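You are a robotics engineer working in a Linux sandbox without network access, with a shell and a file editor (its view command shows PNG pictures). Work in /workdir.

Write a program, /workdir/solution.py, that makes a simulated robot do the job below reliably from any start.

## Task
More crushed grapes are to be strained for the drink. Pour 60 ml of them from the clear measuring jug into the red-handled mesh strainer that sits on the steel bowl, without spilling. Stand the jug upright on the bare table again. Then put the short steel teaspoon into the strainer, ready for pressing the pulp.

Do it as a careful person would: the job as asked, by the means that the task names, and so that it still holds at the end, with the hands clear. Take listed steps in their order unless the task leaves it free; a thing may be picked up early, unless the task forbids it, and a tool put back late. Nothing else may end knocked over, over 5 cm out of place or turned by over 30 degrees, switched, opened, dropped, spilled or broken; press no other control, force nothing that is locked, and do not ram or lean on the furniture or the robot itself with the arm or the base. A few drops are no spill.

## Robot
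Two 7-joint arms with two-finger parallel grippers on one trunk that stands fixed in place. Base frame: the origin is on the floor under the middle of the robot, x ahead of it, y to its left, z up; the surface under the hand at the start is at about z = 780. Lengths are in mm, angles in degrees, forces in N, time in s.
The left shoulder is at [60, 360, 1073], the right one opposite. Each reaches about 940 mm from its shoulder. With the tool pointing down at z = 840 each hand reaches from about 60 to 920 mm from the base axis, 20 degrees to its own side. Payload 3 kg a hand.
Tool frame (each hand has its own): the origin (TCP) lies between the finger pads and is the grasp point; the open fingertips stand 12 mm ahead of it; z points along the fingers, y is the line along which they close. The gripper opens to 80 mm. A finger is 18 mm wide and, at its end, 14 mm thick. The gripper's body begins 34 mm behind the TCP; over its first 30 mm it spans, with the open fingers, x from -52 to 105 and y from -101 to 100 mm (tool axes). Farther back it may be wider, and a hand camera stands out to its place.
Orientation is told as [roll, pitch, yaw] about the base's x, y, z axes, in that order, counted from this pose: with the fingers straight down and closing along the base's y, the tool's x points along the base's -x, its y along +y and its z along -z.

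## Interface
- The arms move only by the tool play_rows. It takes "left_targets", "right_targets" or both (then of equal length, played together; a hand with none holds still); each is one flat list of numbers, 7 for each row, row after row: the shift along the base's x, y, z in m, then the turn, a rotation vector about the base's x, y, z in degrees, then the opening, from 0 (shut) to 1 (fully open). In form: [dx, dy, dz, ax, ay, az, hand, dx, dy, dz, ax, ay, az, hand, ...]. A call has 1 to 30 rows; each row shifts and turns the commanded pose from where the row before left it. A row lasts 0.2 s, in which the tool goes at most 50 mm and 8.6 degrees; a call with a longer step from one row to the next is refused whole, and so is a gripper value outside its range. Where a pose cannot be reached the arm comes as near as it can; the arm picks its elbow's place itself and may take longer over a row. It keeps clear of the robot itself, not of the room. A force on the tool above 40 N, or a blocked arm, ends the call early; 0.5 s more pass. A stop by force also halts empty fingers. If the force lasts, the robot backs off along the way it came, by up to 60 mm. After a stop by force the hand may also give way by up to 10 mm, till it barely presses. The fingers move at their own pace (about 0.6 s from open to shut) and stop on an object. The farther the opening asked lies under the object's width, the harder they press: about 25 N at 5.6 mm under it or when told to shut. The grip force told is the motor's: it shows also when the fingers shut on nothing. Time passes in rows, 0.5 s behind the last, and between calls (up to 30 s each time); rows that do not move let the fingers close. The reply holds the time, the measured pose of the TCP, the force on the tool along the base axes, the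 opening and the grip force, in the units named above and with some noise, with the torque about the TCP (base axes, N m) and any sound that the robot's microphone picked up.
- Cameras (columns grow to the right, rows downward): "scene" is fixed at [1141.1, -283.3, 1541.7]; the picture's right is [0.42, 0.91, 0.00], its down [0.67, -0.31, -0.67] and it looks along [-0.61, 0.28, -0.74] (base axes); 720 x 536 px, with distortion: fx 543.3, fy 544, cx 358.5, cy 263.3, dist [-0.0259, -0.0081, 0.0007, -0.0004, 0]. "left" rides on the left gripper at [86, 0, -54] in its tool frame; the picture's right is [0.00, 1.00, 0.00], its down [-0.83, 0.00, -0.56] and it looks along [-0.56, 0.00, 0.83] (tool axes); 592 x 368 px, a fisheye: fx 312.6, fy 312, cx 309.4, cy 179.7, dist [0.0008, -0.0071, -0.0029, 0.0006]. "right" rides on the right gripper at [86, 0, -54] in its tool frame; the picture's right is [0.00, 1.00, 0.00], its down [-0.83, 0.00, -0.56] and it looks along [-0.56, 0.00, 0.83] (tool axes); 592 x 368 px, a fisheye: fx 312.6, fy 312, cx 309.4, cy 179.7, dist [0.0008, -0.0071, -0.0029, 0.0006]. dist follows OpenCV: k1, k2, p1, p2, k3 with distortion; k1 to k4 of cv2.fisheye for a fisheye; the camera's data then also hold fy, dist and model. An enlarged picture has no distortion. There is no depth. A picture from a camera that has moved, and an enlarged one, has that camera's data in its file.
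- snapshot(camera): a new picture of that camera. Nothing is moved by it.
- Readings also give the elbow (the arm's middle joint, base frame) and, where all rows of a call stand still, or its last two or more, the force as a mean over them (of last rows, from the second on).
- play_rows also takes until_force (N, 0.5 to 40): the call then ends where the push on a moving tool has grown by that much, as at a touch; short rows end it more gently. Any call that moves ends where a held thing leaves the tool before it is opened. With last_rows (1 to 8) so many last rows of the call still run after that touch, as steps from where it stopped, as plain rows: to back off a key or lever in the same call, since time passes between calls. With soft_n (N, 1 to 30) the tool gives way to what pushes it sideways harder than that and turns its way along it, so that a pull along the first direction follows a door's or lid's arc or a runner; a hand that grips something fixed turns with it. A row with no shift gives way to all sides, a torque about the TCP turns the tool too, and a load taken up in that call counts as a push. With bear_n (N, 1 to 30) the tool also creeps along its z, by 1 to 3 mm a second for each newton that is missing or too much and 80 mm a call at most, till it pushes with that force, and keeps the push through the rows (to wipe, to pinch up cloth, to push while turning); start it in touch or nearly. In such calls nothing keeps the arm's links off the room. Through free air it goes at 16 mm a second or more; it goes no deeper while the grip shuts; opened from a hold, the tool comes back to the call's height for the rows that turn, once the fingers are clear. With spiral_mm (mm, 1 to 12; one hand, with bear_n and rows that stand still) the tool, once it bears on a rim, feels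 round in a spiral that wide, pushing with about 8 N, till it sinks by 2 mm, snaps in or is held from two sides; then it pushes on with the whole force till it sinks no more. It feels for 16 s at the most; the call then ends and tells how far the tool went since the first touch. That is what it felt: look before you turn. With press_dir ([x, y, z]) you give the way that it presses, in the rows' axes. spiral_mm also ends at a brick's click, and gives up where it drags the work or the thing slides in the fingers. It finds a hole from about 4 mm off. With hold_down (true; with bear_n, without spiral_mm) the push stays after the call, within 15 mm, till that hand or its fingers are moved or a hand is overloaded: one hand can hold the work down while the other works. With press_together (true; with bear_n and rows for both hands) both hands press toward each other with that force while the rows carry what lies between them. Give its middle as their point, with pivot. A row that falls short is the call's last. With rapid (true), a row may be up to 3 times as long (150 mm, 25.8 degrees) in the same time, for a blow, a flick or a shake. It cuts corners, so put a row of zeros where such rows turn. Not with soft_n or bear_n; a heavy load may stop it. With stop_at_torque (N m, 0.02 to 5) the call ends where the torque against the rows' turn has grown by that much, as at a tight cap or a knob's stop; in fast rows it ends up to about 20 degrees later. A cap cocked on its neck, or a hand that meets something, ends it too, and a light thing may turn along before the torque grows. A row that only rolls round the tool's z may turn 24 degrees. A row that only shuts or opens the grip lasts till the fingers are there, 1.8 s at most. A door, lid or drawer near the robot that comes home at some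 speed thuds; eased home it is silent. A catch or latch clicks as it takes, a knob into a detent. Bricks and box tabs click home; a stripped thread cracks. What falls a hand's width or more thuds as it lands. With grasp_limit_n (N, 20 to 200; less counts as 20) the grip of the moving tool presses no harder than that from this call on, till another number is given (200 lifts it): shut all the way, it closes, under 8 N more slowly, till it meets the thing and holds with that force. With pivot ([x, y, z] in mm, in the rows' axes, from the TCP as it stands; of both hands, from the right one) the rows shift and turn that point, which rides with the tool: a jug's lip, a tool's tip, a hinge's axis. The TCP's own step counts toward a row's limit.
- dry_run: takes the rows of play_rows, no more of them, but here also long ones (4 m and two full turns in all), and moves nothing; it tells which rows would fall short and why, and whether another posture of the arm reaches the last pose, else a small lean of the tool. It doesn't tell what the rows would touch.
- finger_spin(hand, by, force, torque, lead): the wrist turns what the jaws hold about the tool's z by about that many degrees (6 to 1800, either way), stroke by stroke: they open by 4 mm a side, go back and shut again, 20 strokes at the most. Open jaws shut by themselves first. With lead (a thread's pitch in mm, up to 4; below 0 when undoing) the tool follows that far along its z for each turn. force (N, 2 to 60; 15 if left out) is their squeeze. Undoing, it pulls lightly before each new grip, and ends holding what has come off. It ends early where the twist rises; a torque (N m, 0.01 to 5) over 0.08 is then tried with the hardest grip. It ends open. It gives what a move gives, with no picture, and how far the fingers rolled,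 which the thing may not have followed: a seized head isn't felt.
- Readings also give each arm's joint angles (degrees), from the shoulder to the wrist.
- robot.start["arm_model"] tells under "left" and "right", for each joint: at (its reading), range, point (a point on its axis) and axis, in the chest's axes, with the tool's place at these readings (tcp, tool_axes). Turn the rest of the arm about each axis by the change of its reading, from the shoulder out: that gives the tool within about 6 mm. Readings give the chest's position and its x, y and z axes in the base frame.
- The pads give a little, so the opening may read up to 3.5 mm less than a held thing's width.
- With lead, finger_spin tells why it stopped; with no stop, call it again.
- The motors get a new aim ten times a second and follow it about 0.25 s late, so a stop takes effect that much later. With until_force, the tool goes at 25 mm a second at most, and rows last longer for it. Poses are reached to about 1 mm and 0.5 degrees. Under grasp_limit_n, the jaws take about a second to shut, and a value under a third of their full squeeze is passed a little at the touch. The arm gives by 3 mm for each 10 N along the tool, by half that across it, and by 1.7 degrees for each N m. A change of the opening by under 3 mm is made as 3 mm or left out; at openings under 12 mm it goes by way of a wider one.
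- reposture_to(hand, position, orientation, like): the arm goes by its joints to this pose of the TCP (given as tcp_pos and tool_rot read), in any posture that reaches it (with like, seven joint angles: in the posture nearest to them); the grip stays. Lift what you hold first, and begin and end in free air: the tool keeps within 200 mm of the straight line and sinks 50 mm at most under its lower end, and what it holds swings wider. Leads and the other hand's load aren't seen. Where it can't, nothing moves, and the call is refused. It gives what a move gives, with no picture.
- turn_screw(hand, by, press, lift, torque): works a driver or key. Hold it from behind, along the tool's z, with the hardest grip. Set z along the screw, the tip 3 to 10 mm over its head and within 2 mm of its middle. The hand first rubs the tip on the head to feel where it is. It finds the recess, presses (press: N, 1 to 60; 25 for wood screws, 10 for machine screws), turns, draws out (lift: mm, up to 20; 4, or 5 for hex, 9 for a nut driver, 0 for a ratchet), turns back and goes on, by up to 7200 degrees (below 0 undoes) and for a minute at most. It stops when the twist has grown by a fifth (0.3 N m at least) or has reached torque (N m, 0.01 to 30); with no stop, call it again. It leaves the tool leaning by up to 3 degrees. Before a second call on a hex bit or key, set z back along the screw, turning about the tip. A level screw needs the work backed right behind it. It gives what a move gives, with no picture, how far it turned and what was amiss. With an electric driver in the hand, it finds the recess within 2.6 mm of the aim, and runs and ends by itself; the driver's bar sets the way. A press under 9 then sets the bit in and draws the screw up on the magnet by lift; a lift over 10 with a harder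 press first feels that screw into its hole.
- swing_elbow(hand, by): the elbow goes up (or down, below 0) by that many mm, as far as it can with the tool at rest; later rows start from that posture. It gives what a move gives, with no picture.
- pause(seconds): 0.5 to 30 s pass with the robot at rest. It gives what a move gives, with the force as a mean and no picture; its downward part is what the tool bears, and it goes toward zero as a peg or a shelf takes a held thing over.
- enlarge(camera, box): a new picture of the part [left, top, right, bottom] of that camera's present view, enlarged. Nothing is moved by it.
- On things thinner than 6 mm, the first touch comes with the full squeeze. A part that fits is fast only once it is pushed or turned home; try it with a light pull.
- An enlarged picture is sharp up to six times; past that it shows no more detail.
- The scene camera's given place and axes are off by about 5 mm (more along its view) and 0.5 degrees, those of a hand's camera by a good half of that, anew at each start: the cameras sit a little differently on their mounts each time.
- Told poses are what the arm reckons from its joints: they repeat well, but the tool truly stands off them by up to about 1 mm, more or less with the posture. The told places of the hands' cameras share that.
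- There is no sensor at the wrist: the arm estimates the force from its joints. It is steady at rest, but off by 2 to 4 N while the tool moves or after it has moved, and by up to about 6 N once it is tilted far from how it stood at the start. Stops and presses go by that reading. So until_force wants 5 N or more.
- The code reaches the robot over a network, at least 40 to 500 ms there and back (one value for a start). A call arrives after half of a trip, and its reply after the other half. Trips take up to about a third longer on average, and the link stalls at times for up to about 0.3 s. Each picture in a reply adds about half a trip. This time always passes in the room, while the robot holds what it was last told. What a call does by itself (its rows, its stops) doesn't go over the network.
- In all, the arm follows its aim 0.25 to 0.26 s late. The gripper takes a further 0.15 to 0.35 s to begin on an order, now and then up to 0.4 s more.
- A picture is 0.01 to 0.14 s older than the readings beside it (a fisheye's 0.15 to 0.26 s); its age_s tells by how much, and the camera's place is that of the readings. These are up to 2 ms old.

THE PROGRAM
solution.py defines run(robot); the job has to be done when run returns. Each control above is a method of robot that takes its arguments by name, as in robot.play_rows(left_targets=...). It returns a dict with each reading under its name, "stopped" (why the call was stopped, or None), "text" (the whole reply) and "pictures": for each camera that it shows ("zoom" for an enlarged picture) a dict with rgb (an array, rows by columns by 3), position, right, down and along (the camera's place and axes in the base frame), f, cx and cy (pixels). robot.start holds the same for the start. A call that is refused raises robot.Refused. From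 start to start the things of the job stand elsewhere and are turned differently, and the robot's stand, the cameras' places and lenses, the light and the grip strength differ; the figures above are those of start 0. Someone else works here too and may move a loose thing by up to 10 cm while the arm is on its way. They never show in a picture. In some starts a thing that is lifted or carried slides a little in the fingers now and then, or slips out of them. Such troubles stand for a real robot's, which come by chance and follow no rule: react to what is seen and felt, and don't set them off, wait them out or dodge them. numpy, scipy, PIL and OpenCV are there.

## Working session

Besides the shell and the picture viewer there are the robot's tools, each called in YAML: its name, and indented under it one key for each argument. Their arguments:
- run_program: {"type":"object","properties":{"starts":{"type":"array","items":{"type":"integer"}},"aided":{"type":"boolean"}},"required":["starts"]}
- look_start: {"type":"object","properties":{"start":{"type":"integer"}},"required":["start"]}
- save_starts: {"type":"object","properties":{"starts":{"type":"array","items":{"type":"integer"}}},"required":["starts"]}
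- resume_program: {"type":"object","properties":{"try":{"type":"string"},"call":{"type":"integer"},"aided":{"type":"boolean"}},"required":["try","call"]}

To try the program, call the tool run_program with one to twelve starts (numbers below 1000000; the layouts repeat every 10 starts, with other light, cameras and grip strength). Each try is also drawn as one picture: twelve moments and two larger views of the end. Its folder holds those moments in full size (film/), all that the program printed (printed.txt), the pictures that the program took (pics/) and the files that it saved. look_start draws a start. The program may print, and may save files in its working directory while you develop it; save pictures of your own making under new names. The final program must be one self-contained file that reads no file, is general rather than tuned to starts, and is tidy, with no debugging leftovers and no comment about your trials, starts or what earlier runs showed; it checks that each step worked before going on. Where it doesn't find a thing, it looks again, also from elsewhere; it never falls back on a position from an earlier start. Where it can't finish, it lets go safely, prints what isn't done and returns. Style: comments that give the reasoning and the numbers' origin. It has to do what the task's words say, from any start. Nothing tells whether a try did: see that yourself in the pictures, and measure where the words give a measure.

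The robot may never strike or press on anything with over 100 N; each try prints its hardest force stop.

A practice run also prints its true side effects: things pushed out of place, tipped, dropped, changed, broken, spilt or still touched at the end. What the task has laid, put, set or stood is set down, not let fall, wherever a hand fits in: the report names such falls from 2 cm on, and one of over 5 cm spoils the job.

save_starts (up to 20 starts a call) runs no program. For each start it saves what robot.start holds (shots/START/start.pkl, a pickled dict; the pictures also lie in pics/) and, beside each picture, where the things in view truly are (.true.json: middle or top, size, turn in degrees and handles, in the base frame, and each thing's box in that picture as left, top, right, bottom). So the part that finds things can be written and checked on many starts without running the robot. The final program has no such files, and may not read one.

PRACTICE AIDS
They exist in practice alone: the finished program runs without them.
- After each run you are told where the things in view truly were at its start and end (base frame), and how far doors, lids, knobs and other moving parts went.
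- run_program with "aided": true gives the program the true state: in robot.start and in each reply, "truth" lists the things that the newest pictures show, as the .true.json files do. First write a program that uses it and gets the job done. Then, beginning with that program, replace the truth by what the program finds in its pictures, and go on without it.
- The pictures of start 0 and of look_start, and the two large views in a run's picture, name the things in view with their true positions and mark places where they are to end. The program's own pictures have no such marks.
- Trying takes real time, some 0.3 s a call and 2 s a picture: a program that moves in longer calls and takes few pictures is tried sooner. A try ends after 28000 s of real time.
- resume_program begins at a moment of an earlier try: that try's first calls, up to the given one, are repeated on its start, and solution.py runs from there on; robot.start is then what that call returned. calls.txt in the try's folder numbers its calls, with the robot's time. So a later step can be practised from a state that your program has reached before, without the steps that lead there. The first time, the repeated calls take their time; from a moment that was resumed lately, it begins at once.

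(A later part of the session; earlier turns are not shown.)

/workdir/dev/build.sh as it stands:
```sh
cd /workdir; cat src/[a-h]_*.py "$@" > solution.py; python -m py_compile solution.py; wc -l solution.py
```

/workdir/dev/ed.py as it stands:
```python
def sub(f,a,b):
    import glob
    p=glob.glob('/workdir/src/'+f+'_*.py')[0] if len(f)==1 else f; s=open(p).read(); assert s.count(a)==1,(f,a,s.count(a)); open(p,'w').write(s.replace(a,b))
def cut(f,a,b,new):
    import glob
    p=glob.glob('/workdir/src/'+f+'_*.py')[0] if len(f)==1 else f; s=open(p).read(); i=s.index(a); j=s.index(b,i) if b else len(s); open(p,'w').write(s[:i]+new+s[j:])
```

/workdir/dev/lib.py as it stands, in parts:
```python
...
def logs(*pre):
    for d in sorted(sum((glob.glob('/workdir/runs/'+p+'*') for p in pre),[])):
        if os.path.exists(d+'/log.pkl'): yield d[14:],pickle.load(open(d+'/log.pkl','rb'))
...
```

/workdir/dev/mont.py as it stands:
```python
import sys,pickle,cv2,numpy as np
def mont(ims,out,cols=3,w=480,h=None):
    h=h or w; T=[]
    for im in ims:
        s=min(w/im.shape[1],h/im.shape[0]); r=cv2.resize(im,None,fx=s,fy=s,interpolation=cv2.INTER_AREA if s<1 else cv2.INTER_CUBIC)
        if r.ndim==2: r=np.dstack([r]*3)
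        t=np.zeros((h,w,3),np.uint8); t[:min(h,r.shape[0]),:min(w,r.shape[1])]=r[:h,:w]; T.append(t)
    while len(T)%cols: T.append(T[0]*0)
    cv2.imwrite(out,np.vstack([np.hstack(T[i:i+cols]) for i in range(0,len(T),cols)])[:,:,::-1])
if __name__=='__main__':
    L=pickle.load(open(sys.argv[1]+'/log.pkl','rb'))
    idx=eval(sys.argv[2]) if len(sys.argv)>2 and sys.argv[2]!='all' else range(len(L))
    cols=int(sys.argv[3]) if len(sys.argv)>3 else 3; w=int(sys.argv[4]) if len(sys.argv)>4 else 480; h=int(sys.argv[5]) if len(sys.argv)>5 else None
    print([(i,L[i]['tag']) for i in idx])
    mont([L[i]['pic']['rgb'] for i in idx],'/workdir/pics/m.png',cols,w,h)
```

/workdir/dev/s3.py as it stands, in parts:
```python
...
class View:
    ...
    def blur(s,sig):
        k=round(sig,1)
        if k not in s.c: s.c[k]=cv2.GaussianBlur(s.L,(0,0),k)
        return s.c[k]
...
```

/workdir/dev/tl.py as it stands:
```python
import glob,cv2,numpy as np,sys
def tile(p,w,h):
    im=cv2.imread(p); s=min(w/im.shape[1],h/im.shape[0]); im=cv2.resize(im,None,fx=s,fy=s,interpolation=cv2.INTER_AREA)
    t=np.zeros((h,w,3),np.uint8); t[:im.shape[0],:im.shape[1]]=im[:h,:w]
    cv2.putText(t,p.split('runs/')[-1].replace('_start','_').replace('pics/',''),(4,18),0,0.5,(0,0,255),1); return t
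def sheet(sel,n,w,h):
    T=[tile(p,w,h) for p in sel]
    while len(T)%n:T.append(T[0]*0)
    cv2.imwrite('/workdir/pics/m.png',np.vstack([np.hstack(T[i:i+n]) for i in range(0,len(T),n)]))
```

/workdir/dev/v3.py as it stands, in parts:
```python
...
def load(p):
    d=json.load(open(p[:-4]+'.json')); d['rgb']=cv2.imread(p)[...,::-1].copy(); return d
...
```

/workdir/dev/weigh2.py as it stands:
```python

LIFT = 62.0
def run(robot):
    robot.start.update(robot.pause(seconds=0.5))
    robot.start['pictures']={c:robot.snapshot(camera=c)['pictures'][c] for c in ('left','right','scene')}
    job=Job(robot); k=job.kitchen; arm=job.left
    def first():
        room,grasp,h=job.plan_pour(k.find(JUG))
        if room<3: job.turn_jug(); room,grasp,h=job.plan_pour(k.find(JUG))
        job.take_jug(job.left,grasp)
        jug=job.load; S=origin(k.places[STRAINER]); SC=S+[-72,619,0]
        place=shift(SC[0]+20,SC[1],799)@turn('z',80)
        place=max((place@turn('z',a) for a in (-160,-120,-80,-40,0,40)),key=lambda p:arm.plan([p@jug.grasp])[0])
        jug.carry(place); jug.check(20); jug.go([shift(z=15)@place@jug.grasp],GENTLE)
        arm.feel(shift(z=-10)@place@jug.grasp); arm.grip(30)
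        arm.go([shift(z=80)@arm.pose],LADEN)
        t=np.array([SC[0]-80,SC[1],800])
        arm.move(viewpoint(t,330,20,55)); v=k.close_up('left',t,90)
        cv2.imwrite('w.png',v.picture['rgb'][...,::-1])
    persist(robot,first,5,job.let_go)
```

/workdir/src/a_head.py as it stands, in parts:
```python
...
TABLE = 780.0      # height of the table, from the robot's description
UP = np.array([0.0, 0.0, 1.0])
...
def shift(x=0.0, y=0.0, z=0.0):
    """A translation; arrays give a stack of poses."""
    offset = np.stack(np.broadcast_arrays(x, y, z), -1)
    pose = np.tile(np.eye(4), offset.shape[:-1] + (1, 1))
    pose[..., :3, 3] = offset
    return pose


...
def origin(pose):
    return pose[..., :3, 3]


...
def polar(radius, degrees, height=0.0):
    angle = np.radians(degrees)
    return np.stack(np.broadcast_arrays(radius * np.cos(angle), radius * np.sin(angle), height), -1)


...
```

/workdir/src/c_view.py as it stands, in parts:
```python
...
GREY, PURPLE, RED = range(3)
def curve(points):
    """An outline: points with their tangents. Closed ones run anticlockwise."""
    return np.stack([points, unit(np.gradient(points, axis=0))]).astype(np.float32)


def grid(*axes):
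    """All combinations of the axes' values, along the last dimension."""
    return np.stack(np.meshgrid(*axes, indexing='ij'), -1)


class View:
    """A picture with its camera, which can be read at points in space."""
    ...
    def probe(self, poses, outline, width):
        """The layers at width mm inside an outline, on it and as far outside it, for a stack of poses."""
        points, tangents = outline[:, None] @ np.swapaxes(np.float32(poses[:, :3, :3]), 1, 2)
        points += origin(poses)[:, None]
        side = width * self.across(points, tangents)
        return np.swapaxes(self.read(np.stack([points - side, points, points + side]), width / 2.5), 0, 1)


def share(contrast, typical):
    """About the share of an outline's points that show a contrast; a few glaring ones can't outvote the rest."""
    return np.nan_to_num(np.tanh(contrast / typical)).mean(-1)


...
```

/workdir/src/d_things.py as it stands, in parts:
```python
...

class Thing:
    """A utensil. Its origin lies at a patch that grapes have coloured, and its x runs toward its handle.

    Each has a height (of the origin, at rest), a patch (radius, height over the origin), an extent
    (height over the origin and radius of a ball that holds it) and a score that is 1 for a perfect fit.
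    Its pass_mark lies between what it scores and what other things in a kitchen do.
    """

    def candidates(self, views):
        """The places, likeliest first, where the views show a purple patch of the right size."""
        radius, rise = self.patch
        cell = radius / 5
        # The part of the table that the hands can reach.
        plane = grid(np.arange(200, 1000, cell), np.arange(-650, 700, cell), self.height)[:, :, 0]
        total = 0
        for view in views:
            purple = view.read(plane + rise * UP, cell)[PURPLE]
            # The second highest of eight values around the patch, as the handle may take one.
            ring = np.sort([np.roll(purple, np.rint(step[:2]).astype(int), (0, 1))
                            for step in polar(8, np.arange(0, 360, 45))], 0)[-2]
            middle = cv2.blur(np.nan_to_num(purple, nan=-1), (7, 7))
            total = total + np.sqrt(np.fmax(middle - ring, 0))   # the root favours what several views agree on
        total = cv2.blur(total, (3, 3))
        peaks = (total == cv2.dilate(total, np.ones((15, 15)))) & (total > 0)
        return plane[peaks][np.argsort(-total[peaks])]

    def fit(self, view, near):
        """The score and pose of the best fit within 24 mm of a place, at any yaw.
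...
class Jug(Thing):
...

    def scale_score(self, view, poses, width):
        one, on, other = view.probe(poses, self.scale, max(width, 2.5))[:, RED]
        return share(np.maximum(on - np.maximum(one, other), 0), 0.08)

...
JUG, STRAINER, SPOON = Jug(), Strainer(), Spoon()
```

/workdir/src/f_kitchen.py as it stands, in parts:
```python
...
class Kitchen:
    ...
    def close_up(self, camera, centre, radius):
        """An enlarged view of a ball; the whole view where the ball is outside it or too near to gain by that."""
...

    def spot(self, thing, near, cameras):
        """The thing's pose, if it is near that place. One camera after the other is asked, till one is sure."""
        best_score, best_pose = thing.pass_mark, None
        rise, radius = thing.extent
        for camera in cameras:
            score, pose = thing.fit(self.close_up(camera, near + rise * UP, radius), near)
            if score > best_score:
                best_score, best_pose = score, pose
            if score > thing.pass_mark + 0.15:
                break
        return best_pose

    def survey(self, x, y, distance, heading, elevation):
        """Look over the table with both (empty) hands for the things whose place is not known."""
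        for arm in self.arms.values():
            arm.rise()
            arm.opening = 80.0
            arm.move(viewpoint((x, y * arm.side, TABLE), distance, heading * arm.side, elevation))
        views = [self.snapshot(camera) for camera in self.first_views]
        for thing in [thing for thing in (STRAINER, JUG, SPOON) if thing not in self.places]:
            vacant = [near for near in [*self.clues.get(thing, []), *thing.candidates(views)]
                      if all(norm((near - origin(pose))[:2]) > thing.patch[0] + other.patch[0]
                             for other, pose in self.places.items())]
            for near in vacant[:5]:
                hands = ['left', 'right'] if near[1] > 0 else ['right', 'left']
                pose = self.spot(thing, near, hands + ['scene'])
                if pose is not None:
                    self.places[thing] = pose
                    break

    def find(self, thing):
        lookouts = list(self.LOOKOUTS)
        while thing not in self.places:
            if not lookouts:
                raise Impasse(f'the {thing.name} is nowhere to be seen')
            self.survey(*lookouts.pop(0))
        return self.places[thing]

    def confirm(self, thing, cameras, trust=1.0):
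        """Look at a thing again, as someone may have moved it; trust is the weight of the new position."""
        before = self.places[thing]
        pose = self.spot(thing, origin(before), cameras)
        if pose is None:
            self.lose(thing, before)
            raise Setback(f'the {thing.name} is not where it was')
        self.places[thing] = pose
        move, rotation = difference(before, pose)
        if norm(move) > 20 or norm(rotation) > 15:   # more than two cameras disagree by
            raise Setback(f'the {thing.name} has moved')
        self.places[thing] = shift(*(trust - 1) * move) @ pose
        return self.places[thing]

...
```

```bash
cd /workdir/dev && cat > v5.py <<'E'
from lib import *
D=pickle.load(open('triples2.pkl','rb'))
seen=set(); E=[]
for e in D:
    key=(e[0].split('start')[1],tuple((origin(e[3])//20).astype(int)),tuple(np.round(e[2][0]['position'],-2)),int(e[1].split('_')[0])>140)
    if key not in seen and e[0][:3]>'014': seen.add(key); E.append(e)
pickle.dump(E,open('triples3.pkl','wb')); print(len(E))
cell=3
plane=grid(np.arange(200,1000,cell),np.arange(-650,700,cell),TABLE)[:,:,0]
ring=curve(polar(59,np.arange(0,360,10),JUG.TOP))
V={}
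for e in E:
    name,n,pics,J,S=e; d=norm(plane-origin(J),axis=-1)
    R={}
    for view in map(View,pics):
        for width in (4,6):
            rows={}
            for part in np.array_split(plane.reshape(-1,3),40):
                p=view.probe(shift(*part.T),ring,width); one,on,other=p[:,GREY]-p[:,RED]
                m=on-np.maximum(one,other); s=2*on-one-other; a=abs(one-other)
                for k,v in (('min.03',share(m,.03)),('min.06',share(m,.06)),('pos.03',share(np.maximum(m,0),.03)),('pos.06',share(np.maximum(m,0),.06)),('half.08',share(s-.5*a,.08)),('sum.06',share(s,.06))):
                    rows.setdefault((k,width),[]).append(v)
            for k in rows: R.setdefault(k,[]).append(np.float16(np.concatenate(rows[k]).reshape(plane.shape[:2])))
    for k in R: V.setdefault(k,[]).append(R[k])
pickle.dump((plane,V),open('rimmaps.pkl','wb'))
E
cat > v6.py <<'E'
from lib import *
E=pickle.load(open('triples3.pkl','rb')); plane,V=pickle.load(open('rimmaps.pkl','rb'))
def rank(total,J,S):
    total=cv2.blur(total,(5,5))
    peaks=(total==cv2.dilate(total,np.ones((31,31))))&(total>0)
    c=plane[peaks][np.argsort(-total[peaks])]; c=c[norm((c-origin(S))[:,:2],axis=1)>105]
    k=np.flatnonzero(abs(c-origin(J)).max(1)<20); return int(k[0]) if len(k) else 99
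for k in V:
    for cn,f in (('sum',lambda M:np.maximum(M,0).sum(0)),('sq',lambda M:(np.maximum(M,0)**2).sum(0))):
        r=[rank(f(np.array([cv2.dilate(np.float32(m),np.ones((5,5))) for m in M])),e[3],e[4]) for M,e in zip(V[k],E)]
        print(k,cn,'first',sum(x==0 for x in r),'others',sorted(x for x in r if x))
E
timeout 570 python v5.py && python v6.py
```

```text
44
('min.03', 4) sum first 25 others [1, 1, 1, 1, 1, 2, 2, 3, 32, 99, 99, 99, 99, 99, 99, 99, 99, 99, 99]
('min.03', 4) sq first 24 others [1, 1, 1, 1, 1, 1, 2, 2, 3, 31, 99, 99, 99, 99, 99, 99, 99, 99, 99, 99]
('min.06', 4) sum first 23 others [1, 1, 1, 1, 1, 2, 3, 3, 5, 40, 99, 99, 99, 99, 99, 99, 99, 99, 99, 99, 99]
('min.06', 4) sq first 23 others [1, 1, 1, 1, 1, 2, 3, 3, 6, 40, 99, 99, 99, 99, 99, 99, 99, 99, 99, 99, 99]
('pos.03', 4) sum first 42 others [2, 3]
('pos.03', 4) sq first 37 others [1, 1, 1, 1, 1, 2, 3]
('pos.06', 4) sum first 36 others [1, 1, 1, 1, 1, 1, 2, 4]
('pos.06', 4) sq first 29 others [1, 1, 1, 1, 1, 1, 1, 2, 2, 2, 3, 3, 3, 4, 5]
('half.08', 4) sum first 33 others [1, 1, 1, 1, 1, 1, 1, 2, 2, 2, 2]
('half.08', 4) sq first 26 others [1, 1, 1, 1, 1, 1, 1, 2, 2, 2, 2, 2, 2, 2, 3, 3, 3, 3]
('sum.06', 4) sum first 26 others [1, 1, 1, 1, 1, 1, 1, 2, 2, 2, 2, 2, 3, 4, 4, 10, 11, 20]
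('sum.06', 4) sq first 24 others [1, 1, 1, 1, 1, 1, 1, 1, 1, 1, 1, 1, 1, 2, 2, 2, 2, 3, 3, 7]
('min.03', 6) sum first 15 others [1, 1, 1, 1, 1, 2, 2, 2, 3, 3, 3, 4, 4, 6, 9, 13, 16, 99, 99, 99, 99, 99, 99, 99, 99, 99, 99, 99, 99]
('min.03', 6) sq first 15 others [1, 1, 1, 1, 1, 2, 2, 2, 3, 3, 3, 3, 4, 6, 8, 12, 16, 99, 99, 99, 99, 99, 99, 99, 99, 99, 99, 99, 99]
('min.06', 6) sum first 13 others [1, 1, 1, 1, 1, 1, 1, 2, 2, 3, 3, 3, 4, 13, 16, 99, 99, 99, 99, 99, 99, 99, 99, 99, 99, 99, 99, 99, 99, 99, 99]
('min.06', 6) sq first 13 others [1, 1, 1, 1, 1, 1, 2, 2, 2, 3, 4, 4, 5, 13, 17, 99, 99, 99, 99, 99, 99, 99, 99, 99, 99, 99, 99, 99, 99, 99, 99]
('pos.03', 6) sum first 26 others [1, 1, 1, 1, 1, 1, 2, 2, 2, 3, 3, 3, 3, 4, 6, 8, 8, 10]
('pos.03', 6) sq first 19 others [1, 1, 1, 1, 1, 1, 1, 1, 1, 1, 1, 2, 2, 2, 2, 2, 2, 2, 2, 3, 3, 4, 5, 6, 7]
('pos.06', 6) sum first 20 others [1, 1, 1, 1, 1, 1, 1, 1, 1, 2, 2, 2, 2, 2, 2, 3, 3, 4, 4, 5, 6, 6, 6, 7]
('pos.06', 6) sq first 12 others [1, 1, 1, 1, 1, 1, 1, 1, 1, 1, 1, 1, 1, 2, 2, 2, 2, 2, 2, 2, 2, 3, 3, 3, 3, 3, 4, 4, 4, 5, 6, 7]
('half.08', 6) sum first 18 others [1, 1, 1, 1, 1, 1, 1, 1, 1, 1, 1, 2, 2, 2, 2, 3, 3, 3, 3, 3, 3, 4, 4, 4, 5, 6]
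('half.08', 6) sq first 12 others [1, 1, 1, 1, 1, 1, 2, 2, 2, 2, 2, 2, 2, 3, 3, 3, 3, 3, 3, 3, 4, 4, 4, 4, 5, 5, 5, 5, 6, 8, 8, 8]
('sum.06', 6) sum first 12 others [1, 1, 1, 1, 1, 1, 1, 1, 1, 1, 1, 1, 1, 1, 1, 1, 1, 1, 2, 2, 2, 3, 3, 4, 5, 6, 8, 9, 9, 16, 18, 26]
('sum.06', 6) sq first 9 others [1, 1, 1, 1, 1, 1, 1, 1, 1, 1, 1, 1, 1, 1, 1, 2, 2, 2, 2, 2, 2, 2, 2, 3, 3, 3, 3, 3, 3, 4, 4, 4, 4, 5, 7]
```

```bash
cd /workdir/dev && sed -i "s/for width in (4,6)/for width in (2.5,3,3.5)/; s/for k,v in (('min.03'.*/for k,v in (('pos.015',share(np.maximum(m,0),.015)),('pos.03',share(np.maximum(m,0),.03)),('pos.05',share(np.maximum(m,0),.05))):/" v5.py && timeout 570 python v5.py && python v6.py | grep sum
```

```text
44
('pos.015', 2.5) sum first 40 others [1, 1, 3, 17]
('pos.03', 2.5) sum first 39 others [1, 1, 1, 1, 8]
('pos.05', 2.5) sum first 38 others [1, 1, 1, 1, 2, 9]
('pos.015', 3) sum first 42 others [1, 14]
('pos.03', 3) sum first 42 others [1, 9]
('pos.05', 3) sum first 41 others [1, 1, 9]
('pos.015', 3.5) sum first 41 others [1, 2, 8]
('pos.03', 3.5) sum first 42 others [2, 3]
('pos.05', 3.5) sum first 41 others [1, 1, 5]
```

```bash
cd /workdir/dev && cat > v7.py <<'E'
from lib import *
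import collections
T=collections.defaultdict(list); F=collections.defaultdict(list)
for name,L in logs('020','021','022','023','024','025'):
    groups=collections.OrderedDict()
    for e in L:
        if 'fit' in e and 'survey' in e['tag']:
            n,near,(s,P)=e['fit']
            try: t={'jug':tJ,'teaspoon':tQ,'strainer':tS}[n](e['truth'])
            except KeyError: continue
            up=n!='jug' or abs(e['truth']['measuring jug']['centre'][2]-852)<4
            if up: groups.setdefault((n,tuple(near),norm(origin(t)-near)<40,int(e['time']//25)),[]).append(round(float(s),2))
    for (n,near,ok,_),s in groups.items(): (T if ok else F)[n].append(max(s))
for n in T: print(n,'true',sorted(T[n]),'\n false',sorted(F[n]))
E
python v7.py
```

```text
strainer true [0.54, 0.54, 0.55, 0.57, 0.62, 0.64, 0.65, 0.65, 0.65, 0.66, 0.66, 0.67, 0.68, 0.68, 0.68, 0.68, 0.69, 0.69, 0.71, 0.73, 0.75, 0.79] 
 false []
jug true [0.51, 0.51, 0.52, 0.56, 0.56, 0.56, 0.57, 0.58, 0.63, 0.63, 0.63, 0.63, 0.68, 0.72, 0.72, 0.72, 0.79, 0.87, 0.88, 0.89, 0.89, 0.9, 0.9, 0.9, 0.91] 
 false [0.16, 0.2, 0.22, 0.23]
teaspoon true [0.62, 0.65, 0.65, 0.65, 0.66, 0.67, 0.68, 0.69, 0.69, 0.69, 0.69, 0.69, 0.7, 0.7, 0.7, 0.7, 0.7, 0.71, 0.72, 0.73, 0.73, 0.74, 0.74, 0.75, 0.75, 0.76, 0.8, 0.8, 0.8, 0.81] 
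 false []
```

```bash
cd /workdir && cp -r src dev/src_v26 && cd dev && python - <<'E'
from ed import *
sub('d','''class Thing:
''','''def table_plane(cell, height):
    """Points over the part of the table that the hands can reach."""
    return grid(np.arange(200, 1000, cell), np.arange(-650, 700, cell), height)[:, :, 0]


def peaks(plane, merit, cells):
    """The points, the best first, whose merit is the highest in a square of so many cells around them."""
    top = (merit == cv2.dilate(merit, np.ones((cells, cells)))) & (merit > 0)
    return plane[top][np.argsort(-merit[top])]


class Thing:
''')
sub('d','''        # The part of the table that the hands can reach.
        plane = grid(np.arange(200, 1000, cell), np.arange(-650, 700, cell), self.height)[:, :, 0]
        total = 0
''','''        plane, total = table_plane(cell, self.height), 0
''')
sub('d','''        total = cv2.blur(total, (3, 3))
        peaks = (total == cv2.dilate(total, np.ones((15, 15)))) & (total > 0)
        return plane[peaks][np.argsort(-total[peaks])]
''','''        return peaks(plane, cv2.blur(total, (3, 3)), 15)
''')
sub('d','''    def scale_score(self''','''    def candidates(self, views):
        """Pulp can look as brown as the wood, so every other place is one with a light ring at the rim's height."""
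        plane, total = table_plane(3, self.height), 0
        ring = curve(polar(59, np.arange(0, 360, 10), self.TOP))
        for view in views:
            shares = []
            for part in np.array_split(plane.reshape(-1, 3), 40):
                layers = view.probe(shift(*part.T), ring, 3.5)
                one, on, other = layers[:, GREY] - layers[:, RED]
                shares.append(share(np.maximum(on - np.maximum(one, other), 0), 0.03))
            # Spread by 6 mm, as the cameras' places are off by about that.
            total = total + cv2.dilate(np.concatenate(shares).reshape(plane.shape[:2]), np.ones((5, 5)))
        return [*itertools.chain(*zip(peaks(plane, cv2.blur(total, (5, 5)), 31), super().candidates(views)))]

    def scale_score(self''')
cut('f','    def spot(','    def survey','''    def spot(self, thing, looks):
        """The thing's pose, if one of the looks (place, camera) shows it; they go on till one leaves no doubt."""
        best_score, best_pose = thing.pass_mark, None
        rise, radius = thing.extent
        for near, camera in looks:
            score, pose = thing.fit(self.close_up(camera, near + rise * UP, radius), near)
            if score > best_score:
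                best_score, best_pose = score, pose
            if score > thing.pass_mark + 0.15:
                break
        return best_pose

''')
cut('f','            for near in vacant[:5]:','    def find','''            pose = self.spot(thing, [(near, camera) for near in vacant[:7] for camera in
                                     (('left', 'right', 'scene') if near[1] > 0 else ('right', 'left', 'scene'))])
            if pose is not None:
                self.places[thing] = pose

''')
sub('f',"self.spot(thing, origin(before), cameras)","self.spot(thing, [(origin(before), camera) for camera in cameras])")
E
cat > v8.py <<'E'
from lib import *
E=pickle.load(open('triples2.pkl','rb')); R=[]
for name,n,pics,J,S in E:
    c=np.array(JUG.candidates([View(p) for p in pics])); c=c[norm((c-origin(S))[:,:2],axis=1)>105]
    k=np.flatnonzero(abs(c-origin(J)).max(1)<22); R.append((k[:1].tolist(),round(norm(c[k[0]]-origin(J))) if len(k) else None))
    if R[-1][0]!=[0]: print(name,n,k,c[:3].tolist(),origin(J).round())
print(len(R),max(r[1] or 0 for r in R))
E
python v8.py
```

```text
024_start0 078_left.png [3] [[644.0, 349.0, 780.0], [815.0, 280.0, 780.0], [510.0, -240.0, 780.0]] [663. -92. 780.]
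024_start149 003_left.png [1 2] [[608.0, 256.0, 780.0], [450.0, 310.0, 780.0], [446.0, 304.0, 780.0]] [442. 307. 780.]
033_start203 204_left.png [ 5 20] [[842.0, -101.0, 780.0], [641.0, 244.0, 780.0], [620.0, 110.0, 780.0]] [498. 434. 780.]
92 9
```

```bash
cd /workdir && bash dev/build.sh dev/weigh2.py; cat dev/faults*.py
```

```text
1192 solution.py

_done=set()
def _once(k):
    if k in _done: return False
    _done.add(k); print('FAULT',k); return True
def _before(c,n,fn):
    o=getattr(c,n)
    def f(s,*a,**k):
        fn(s,*a); return o(s,*a,**k)
    setattr(c,n,f)
def _bump(th,x,y,yaw=0): K=_J[0].kitchen.places; K[th]=shift(x,y)@K[th]@turn('z',yaw)
def _on(): return _tp(STRAINER)[1,3]>20
_before(Job,'take_jug',lambda s,*a:_on() and _once('jug') and _bump(JUG,40,70,20))
_wrap(Kitchen,'confirm',lambda s,r,th,*a:th is STRAINER and _on() and _once('strainer') and _bump(STRAINER,-30,50))
_before(Job,'take_spoon',lambda s,*a:_on() and _once('spoon') and _bump(SPOON,50,60,20))
_wrap(HeldSpoon,'track',lambda s,r:_on() and _once('strainer2') and _bump(STRAINER,-60,-50))
_rd=Gauge.read; _n=[0]
def _read(s,v):
    r=_rd(s,v)
    if _on() and r and r>55 and _n[0]<2: _n[0]+=1; return None
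    return r
Gauge.read=_read

_tr=HeldJug.track; _left={'out':3,'back':1}
def _track(s):
    r=_tr(s); j=_J[0]; k='back' if j.poured>30 else 'out'
    if s.lifted and not s.retreat and _left[k]>0: _left[k]-=1; print('FAULT',k); return 35
    return r
HeldJug.track=_track
```

resume_program:
  try: "026_start201"
  call: 124

```text
start 201: the program ran to its end; ended at 336 s after 48 calls; force stops 0; side effects: none; picture: runs/034_start201/film.png
truly, at the start (base frame, mm): measuring jug middle [510.0, 398.0, 852.0], turned 161.0 degrees; mesh strainer middle [793.0, 121.0, 830.0], turned -112.0 degrees; dark wooden table top [870.0, 100.0, 780.0], turned -90.0 degrees; teaspoon middle [436.0, -189.0, 784.0], turned -92.0 degrees; ice cube middle [714.0, -239.0, 792.0], turned -104.0 degrees; ice cube middle [703.0, -267.0, 792.0], turned 148.0 degrees; ice cube middle [740.0, -217.0, 792.0], turned 102.0 degrees; ice cube middle [716.0, -302.0, 792.0], turned 147.0 degrees; ice dish middle [745.0, -265.0, 798.0], turned -90.0 degrees; ice cube middle [756.0, -246.0, 792.0], turned 146.0 degrees; ice cube middle [745.0, -278.0, 792.0], turned 132.0 degrees; ice cube middle [751.0, -311.0, 792.0], turned -140.0 degrees; black grape middle [724.0, 440.0, 791.0], turned -83.0 degrees; ice cube middle [790.0, -251.0, 792.0], turned 3.0 degrees; black grape middle [715.0, 464.0, 790.0], turned -174.0 degrees; ice cube middle [783.0, -290.0, 792.0], turned -3.0 degrees
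truly, at the end (base frame, mm): measuring jug middle [794.0, 704.0, 870.0], turned -79.0 degrees; mesh strainer middle [792.0, 121.0, 830.0], turned -112.0 degrees; dark wooden table top [870.0, 100.0, 780.0], turned -90.0 degrees; teaspoon middle [809.0, 89.0, 841.0], turned -169.0 degrees; kitchen scale tare button middle [694.0, 665.0, 799.0], slid to -0.0 (shut 0.0, open 2.0); kitchen scale middle [780.0, 720.0, 789.0], turned -90.0 degrees; black grape middle [728.0, 507.0, 790.0], turned 144.0 degrees; black grape middle [710.0, 491.0, 791.0], turned 67.0 degrees; black grape middle [750.0, 521.0, 790.0], turned 12.0 degrees; black grape middle [755.0, 495.0, 790.0], turned -19.0 degrees; black grape middle [782.0, 517.0, 791.0], turned -5.0 degrees; black grape middle [715.0, 464.0, 790.0], turned -174.0 degrees; grape dish middle [760.0, 475.0, 798.0], turned -90.0 degrees; black grape middle [757.0, 468.0, 791.0], turned 119.0 degrees; black grape middle [780.0, 481.0, 791.0], turned -44.0 degrees; black grape middle [724.0, 440.0, 791.0], turned -83.0 degrees
truly, parts that move: kitchen scale tare button slides from 0 (shut) to 2 (open) mm: -0 at the start, -0 to -0 on the way, -0 at the end; left table drawer slides from 0 (shut) to 320 (open) mm: 0 at the start, 0 to 0 on the way, 0 at the end; blender speed dial turns from 0 (shut) to 120 (open) degrees: 0 at the start, 0 to 0 on the way, 0 at the end
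```

resume_program:
  try: "026_start203"
  call: 128

```text
start 203: the program ran to its end; ended at 296 s after 48 calls; force stops 0; side effects: none; picture: runs/035_start203/film.png
truly, at the start (base frame, mm): measuring jug middle [486.0, 443.0, 852.0], turned 144.0 degrees; mesh strainer middle [743.0, 121.0, 830.0], turned -112.0 degrees; dark wooden table top [820.0, 100.0, 780.0], turned -90.0 degrees; teaspoon middle [461.0, -33.0, 784.0], turned -88.0 degrees; black grape middle [660.0, 491.0, 791.0], turned 67.0 degrees; black grape middle [665.0, 464.0, 790.0], turned -174.0 degrees; black grape middle [674.0, 440.0, 791.0], turned -83.0 degrees; black grape middle [678.0, 507.0, 790.0], turned 144.0 degrees; black grape middle [706.0, 435.0, 791.0], turned 39.0 degrees; black grape middle [707.0, 468.0, 791.0], turned 119.0 degrees; grape dish middle [710.0, 475.0, 798.0], turned -90.0 degrees; black grape middle [705.0, 495.0, 790.0], turned -19.0 degrees; black grape middle [700.0, 521.0, 790.0], turned 12.0 degrees; black grape middle [730.0, 481.0, 791.0], turned -44.0 degrees; black grape middle [736.0, 453.0, 790.0], turned -62.0 degrees; black grape middle [744.0, 431.0, 791.0], turned -145.0 degrees
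truly, at the end (base frame, mm): measuring jug middle [739.0, 708.0, 870.0], turned -83.0 degrees; mesh strainer middle [742.0, 121.0, 830.0], turned -112.0 degrees; dark wooden table top [820.0, 100.0, 780.0], turned -90.0 degrees; teaspoon middle [768.0, 97.0, 841.0], turned -170.0 degrees; kitchen scale tare button middle [644.0, 665.0, 799.0], slid to -0.0 (shut 0.0, open 2.0); kitchen scale middle [730.0, 720.0, 789.0], turned -90.0 degrees; black grape middle [678.0, 507.0, 790.0], turned 144.0 degrees; black grape middle [660.0, 491.0, 791.0], turned 67.0 degrees; black grape middle [700.0, 521.0, 790.0], turned 12.0 degrees; black grape middle [705.0, 495.0, 790.0], turned -19.0 degrees; black grape middle [732.0, 517.0, 791.0], turned -5.0 degrees; black grape middle [665.0, 464.0, 790.0], turned -174.0 degrees; grape dish middle [710.0, 475.0, 798.0], turned -90.0 degrees; black grape middle [707.0, 468.0, 791.0], turned 119.0 degrees; black grape middle [730.0, 481.0, 791.0], turned -44.0 degrees; black grape middle [674.0, 440.0, 791.0], turned -83.0 degrees
truly, parts that move: kitchen scale tare button slides from 0 (shut) to 2 (open) mm: -0 at the start, -0 to -0 on the way, -0 at the end; left table drawer slides from 0 (shut) to 320 (open) mm: 0 at the start, 0 to 0 on the way, 0 at the end
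```

```bash
cd /workdir && bash dev/build.sh && python - <<'E'
import sys; sys.path.insert(0,'/workdir/dev')
from tl import *
sheet(sorted(glob.glob('/workdir/runs/03[0-9]_start20*/w.png'),key=lambda p:p.split('start')[1]+p),4,300,260)
E
```

```text
1172 solution.py
```

View /workdir/pics/m.png

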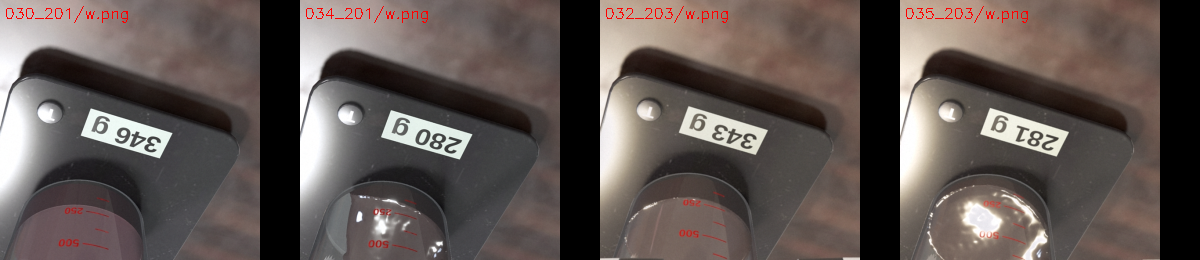

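```bash
cd /workdir && cp solution.py dev/final_v2.py && diff dev/final_v1.py solution.py | grep -c '^[<>]'; awk 'length>120' solution.py | wc -l; tail -5 solution.py; grep -n "open(\|imwrite\|pickle\|truth" solution.py
```

```text
51
0
    try:
        persist(robot, job.let_go, 3)
    except Impasse:
        steps.append(('take the hands clear', None))
    print('Not done: ' + '; '.join(name for name, _ in steps) + '.' if steps else 'Done.')
```

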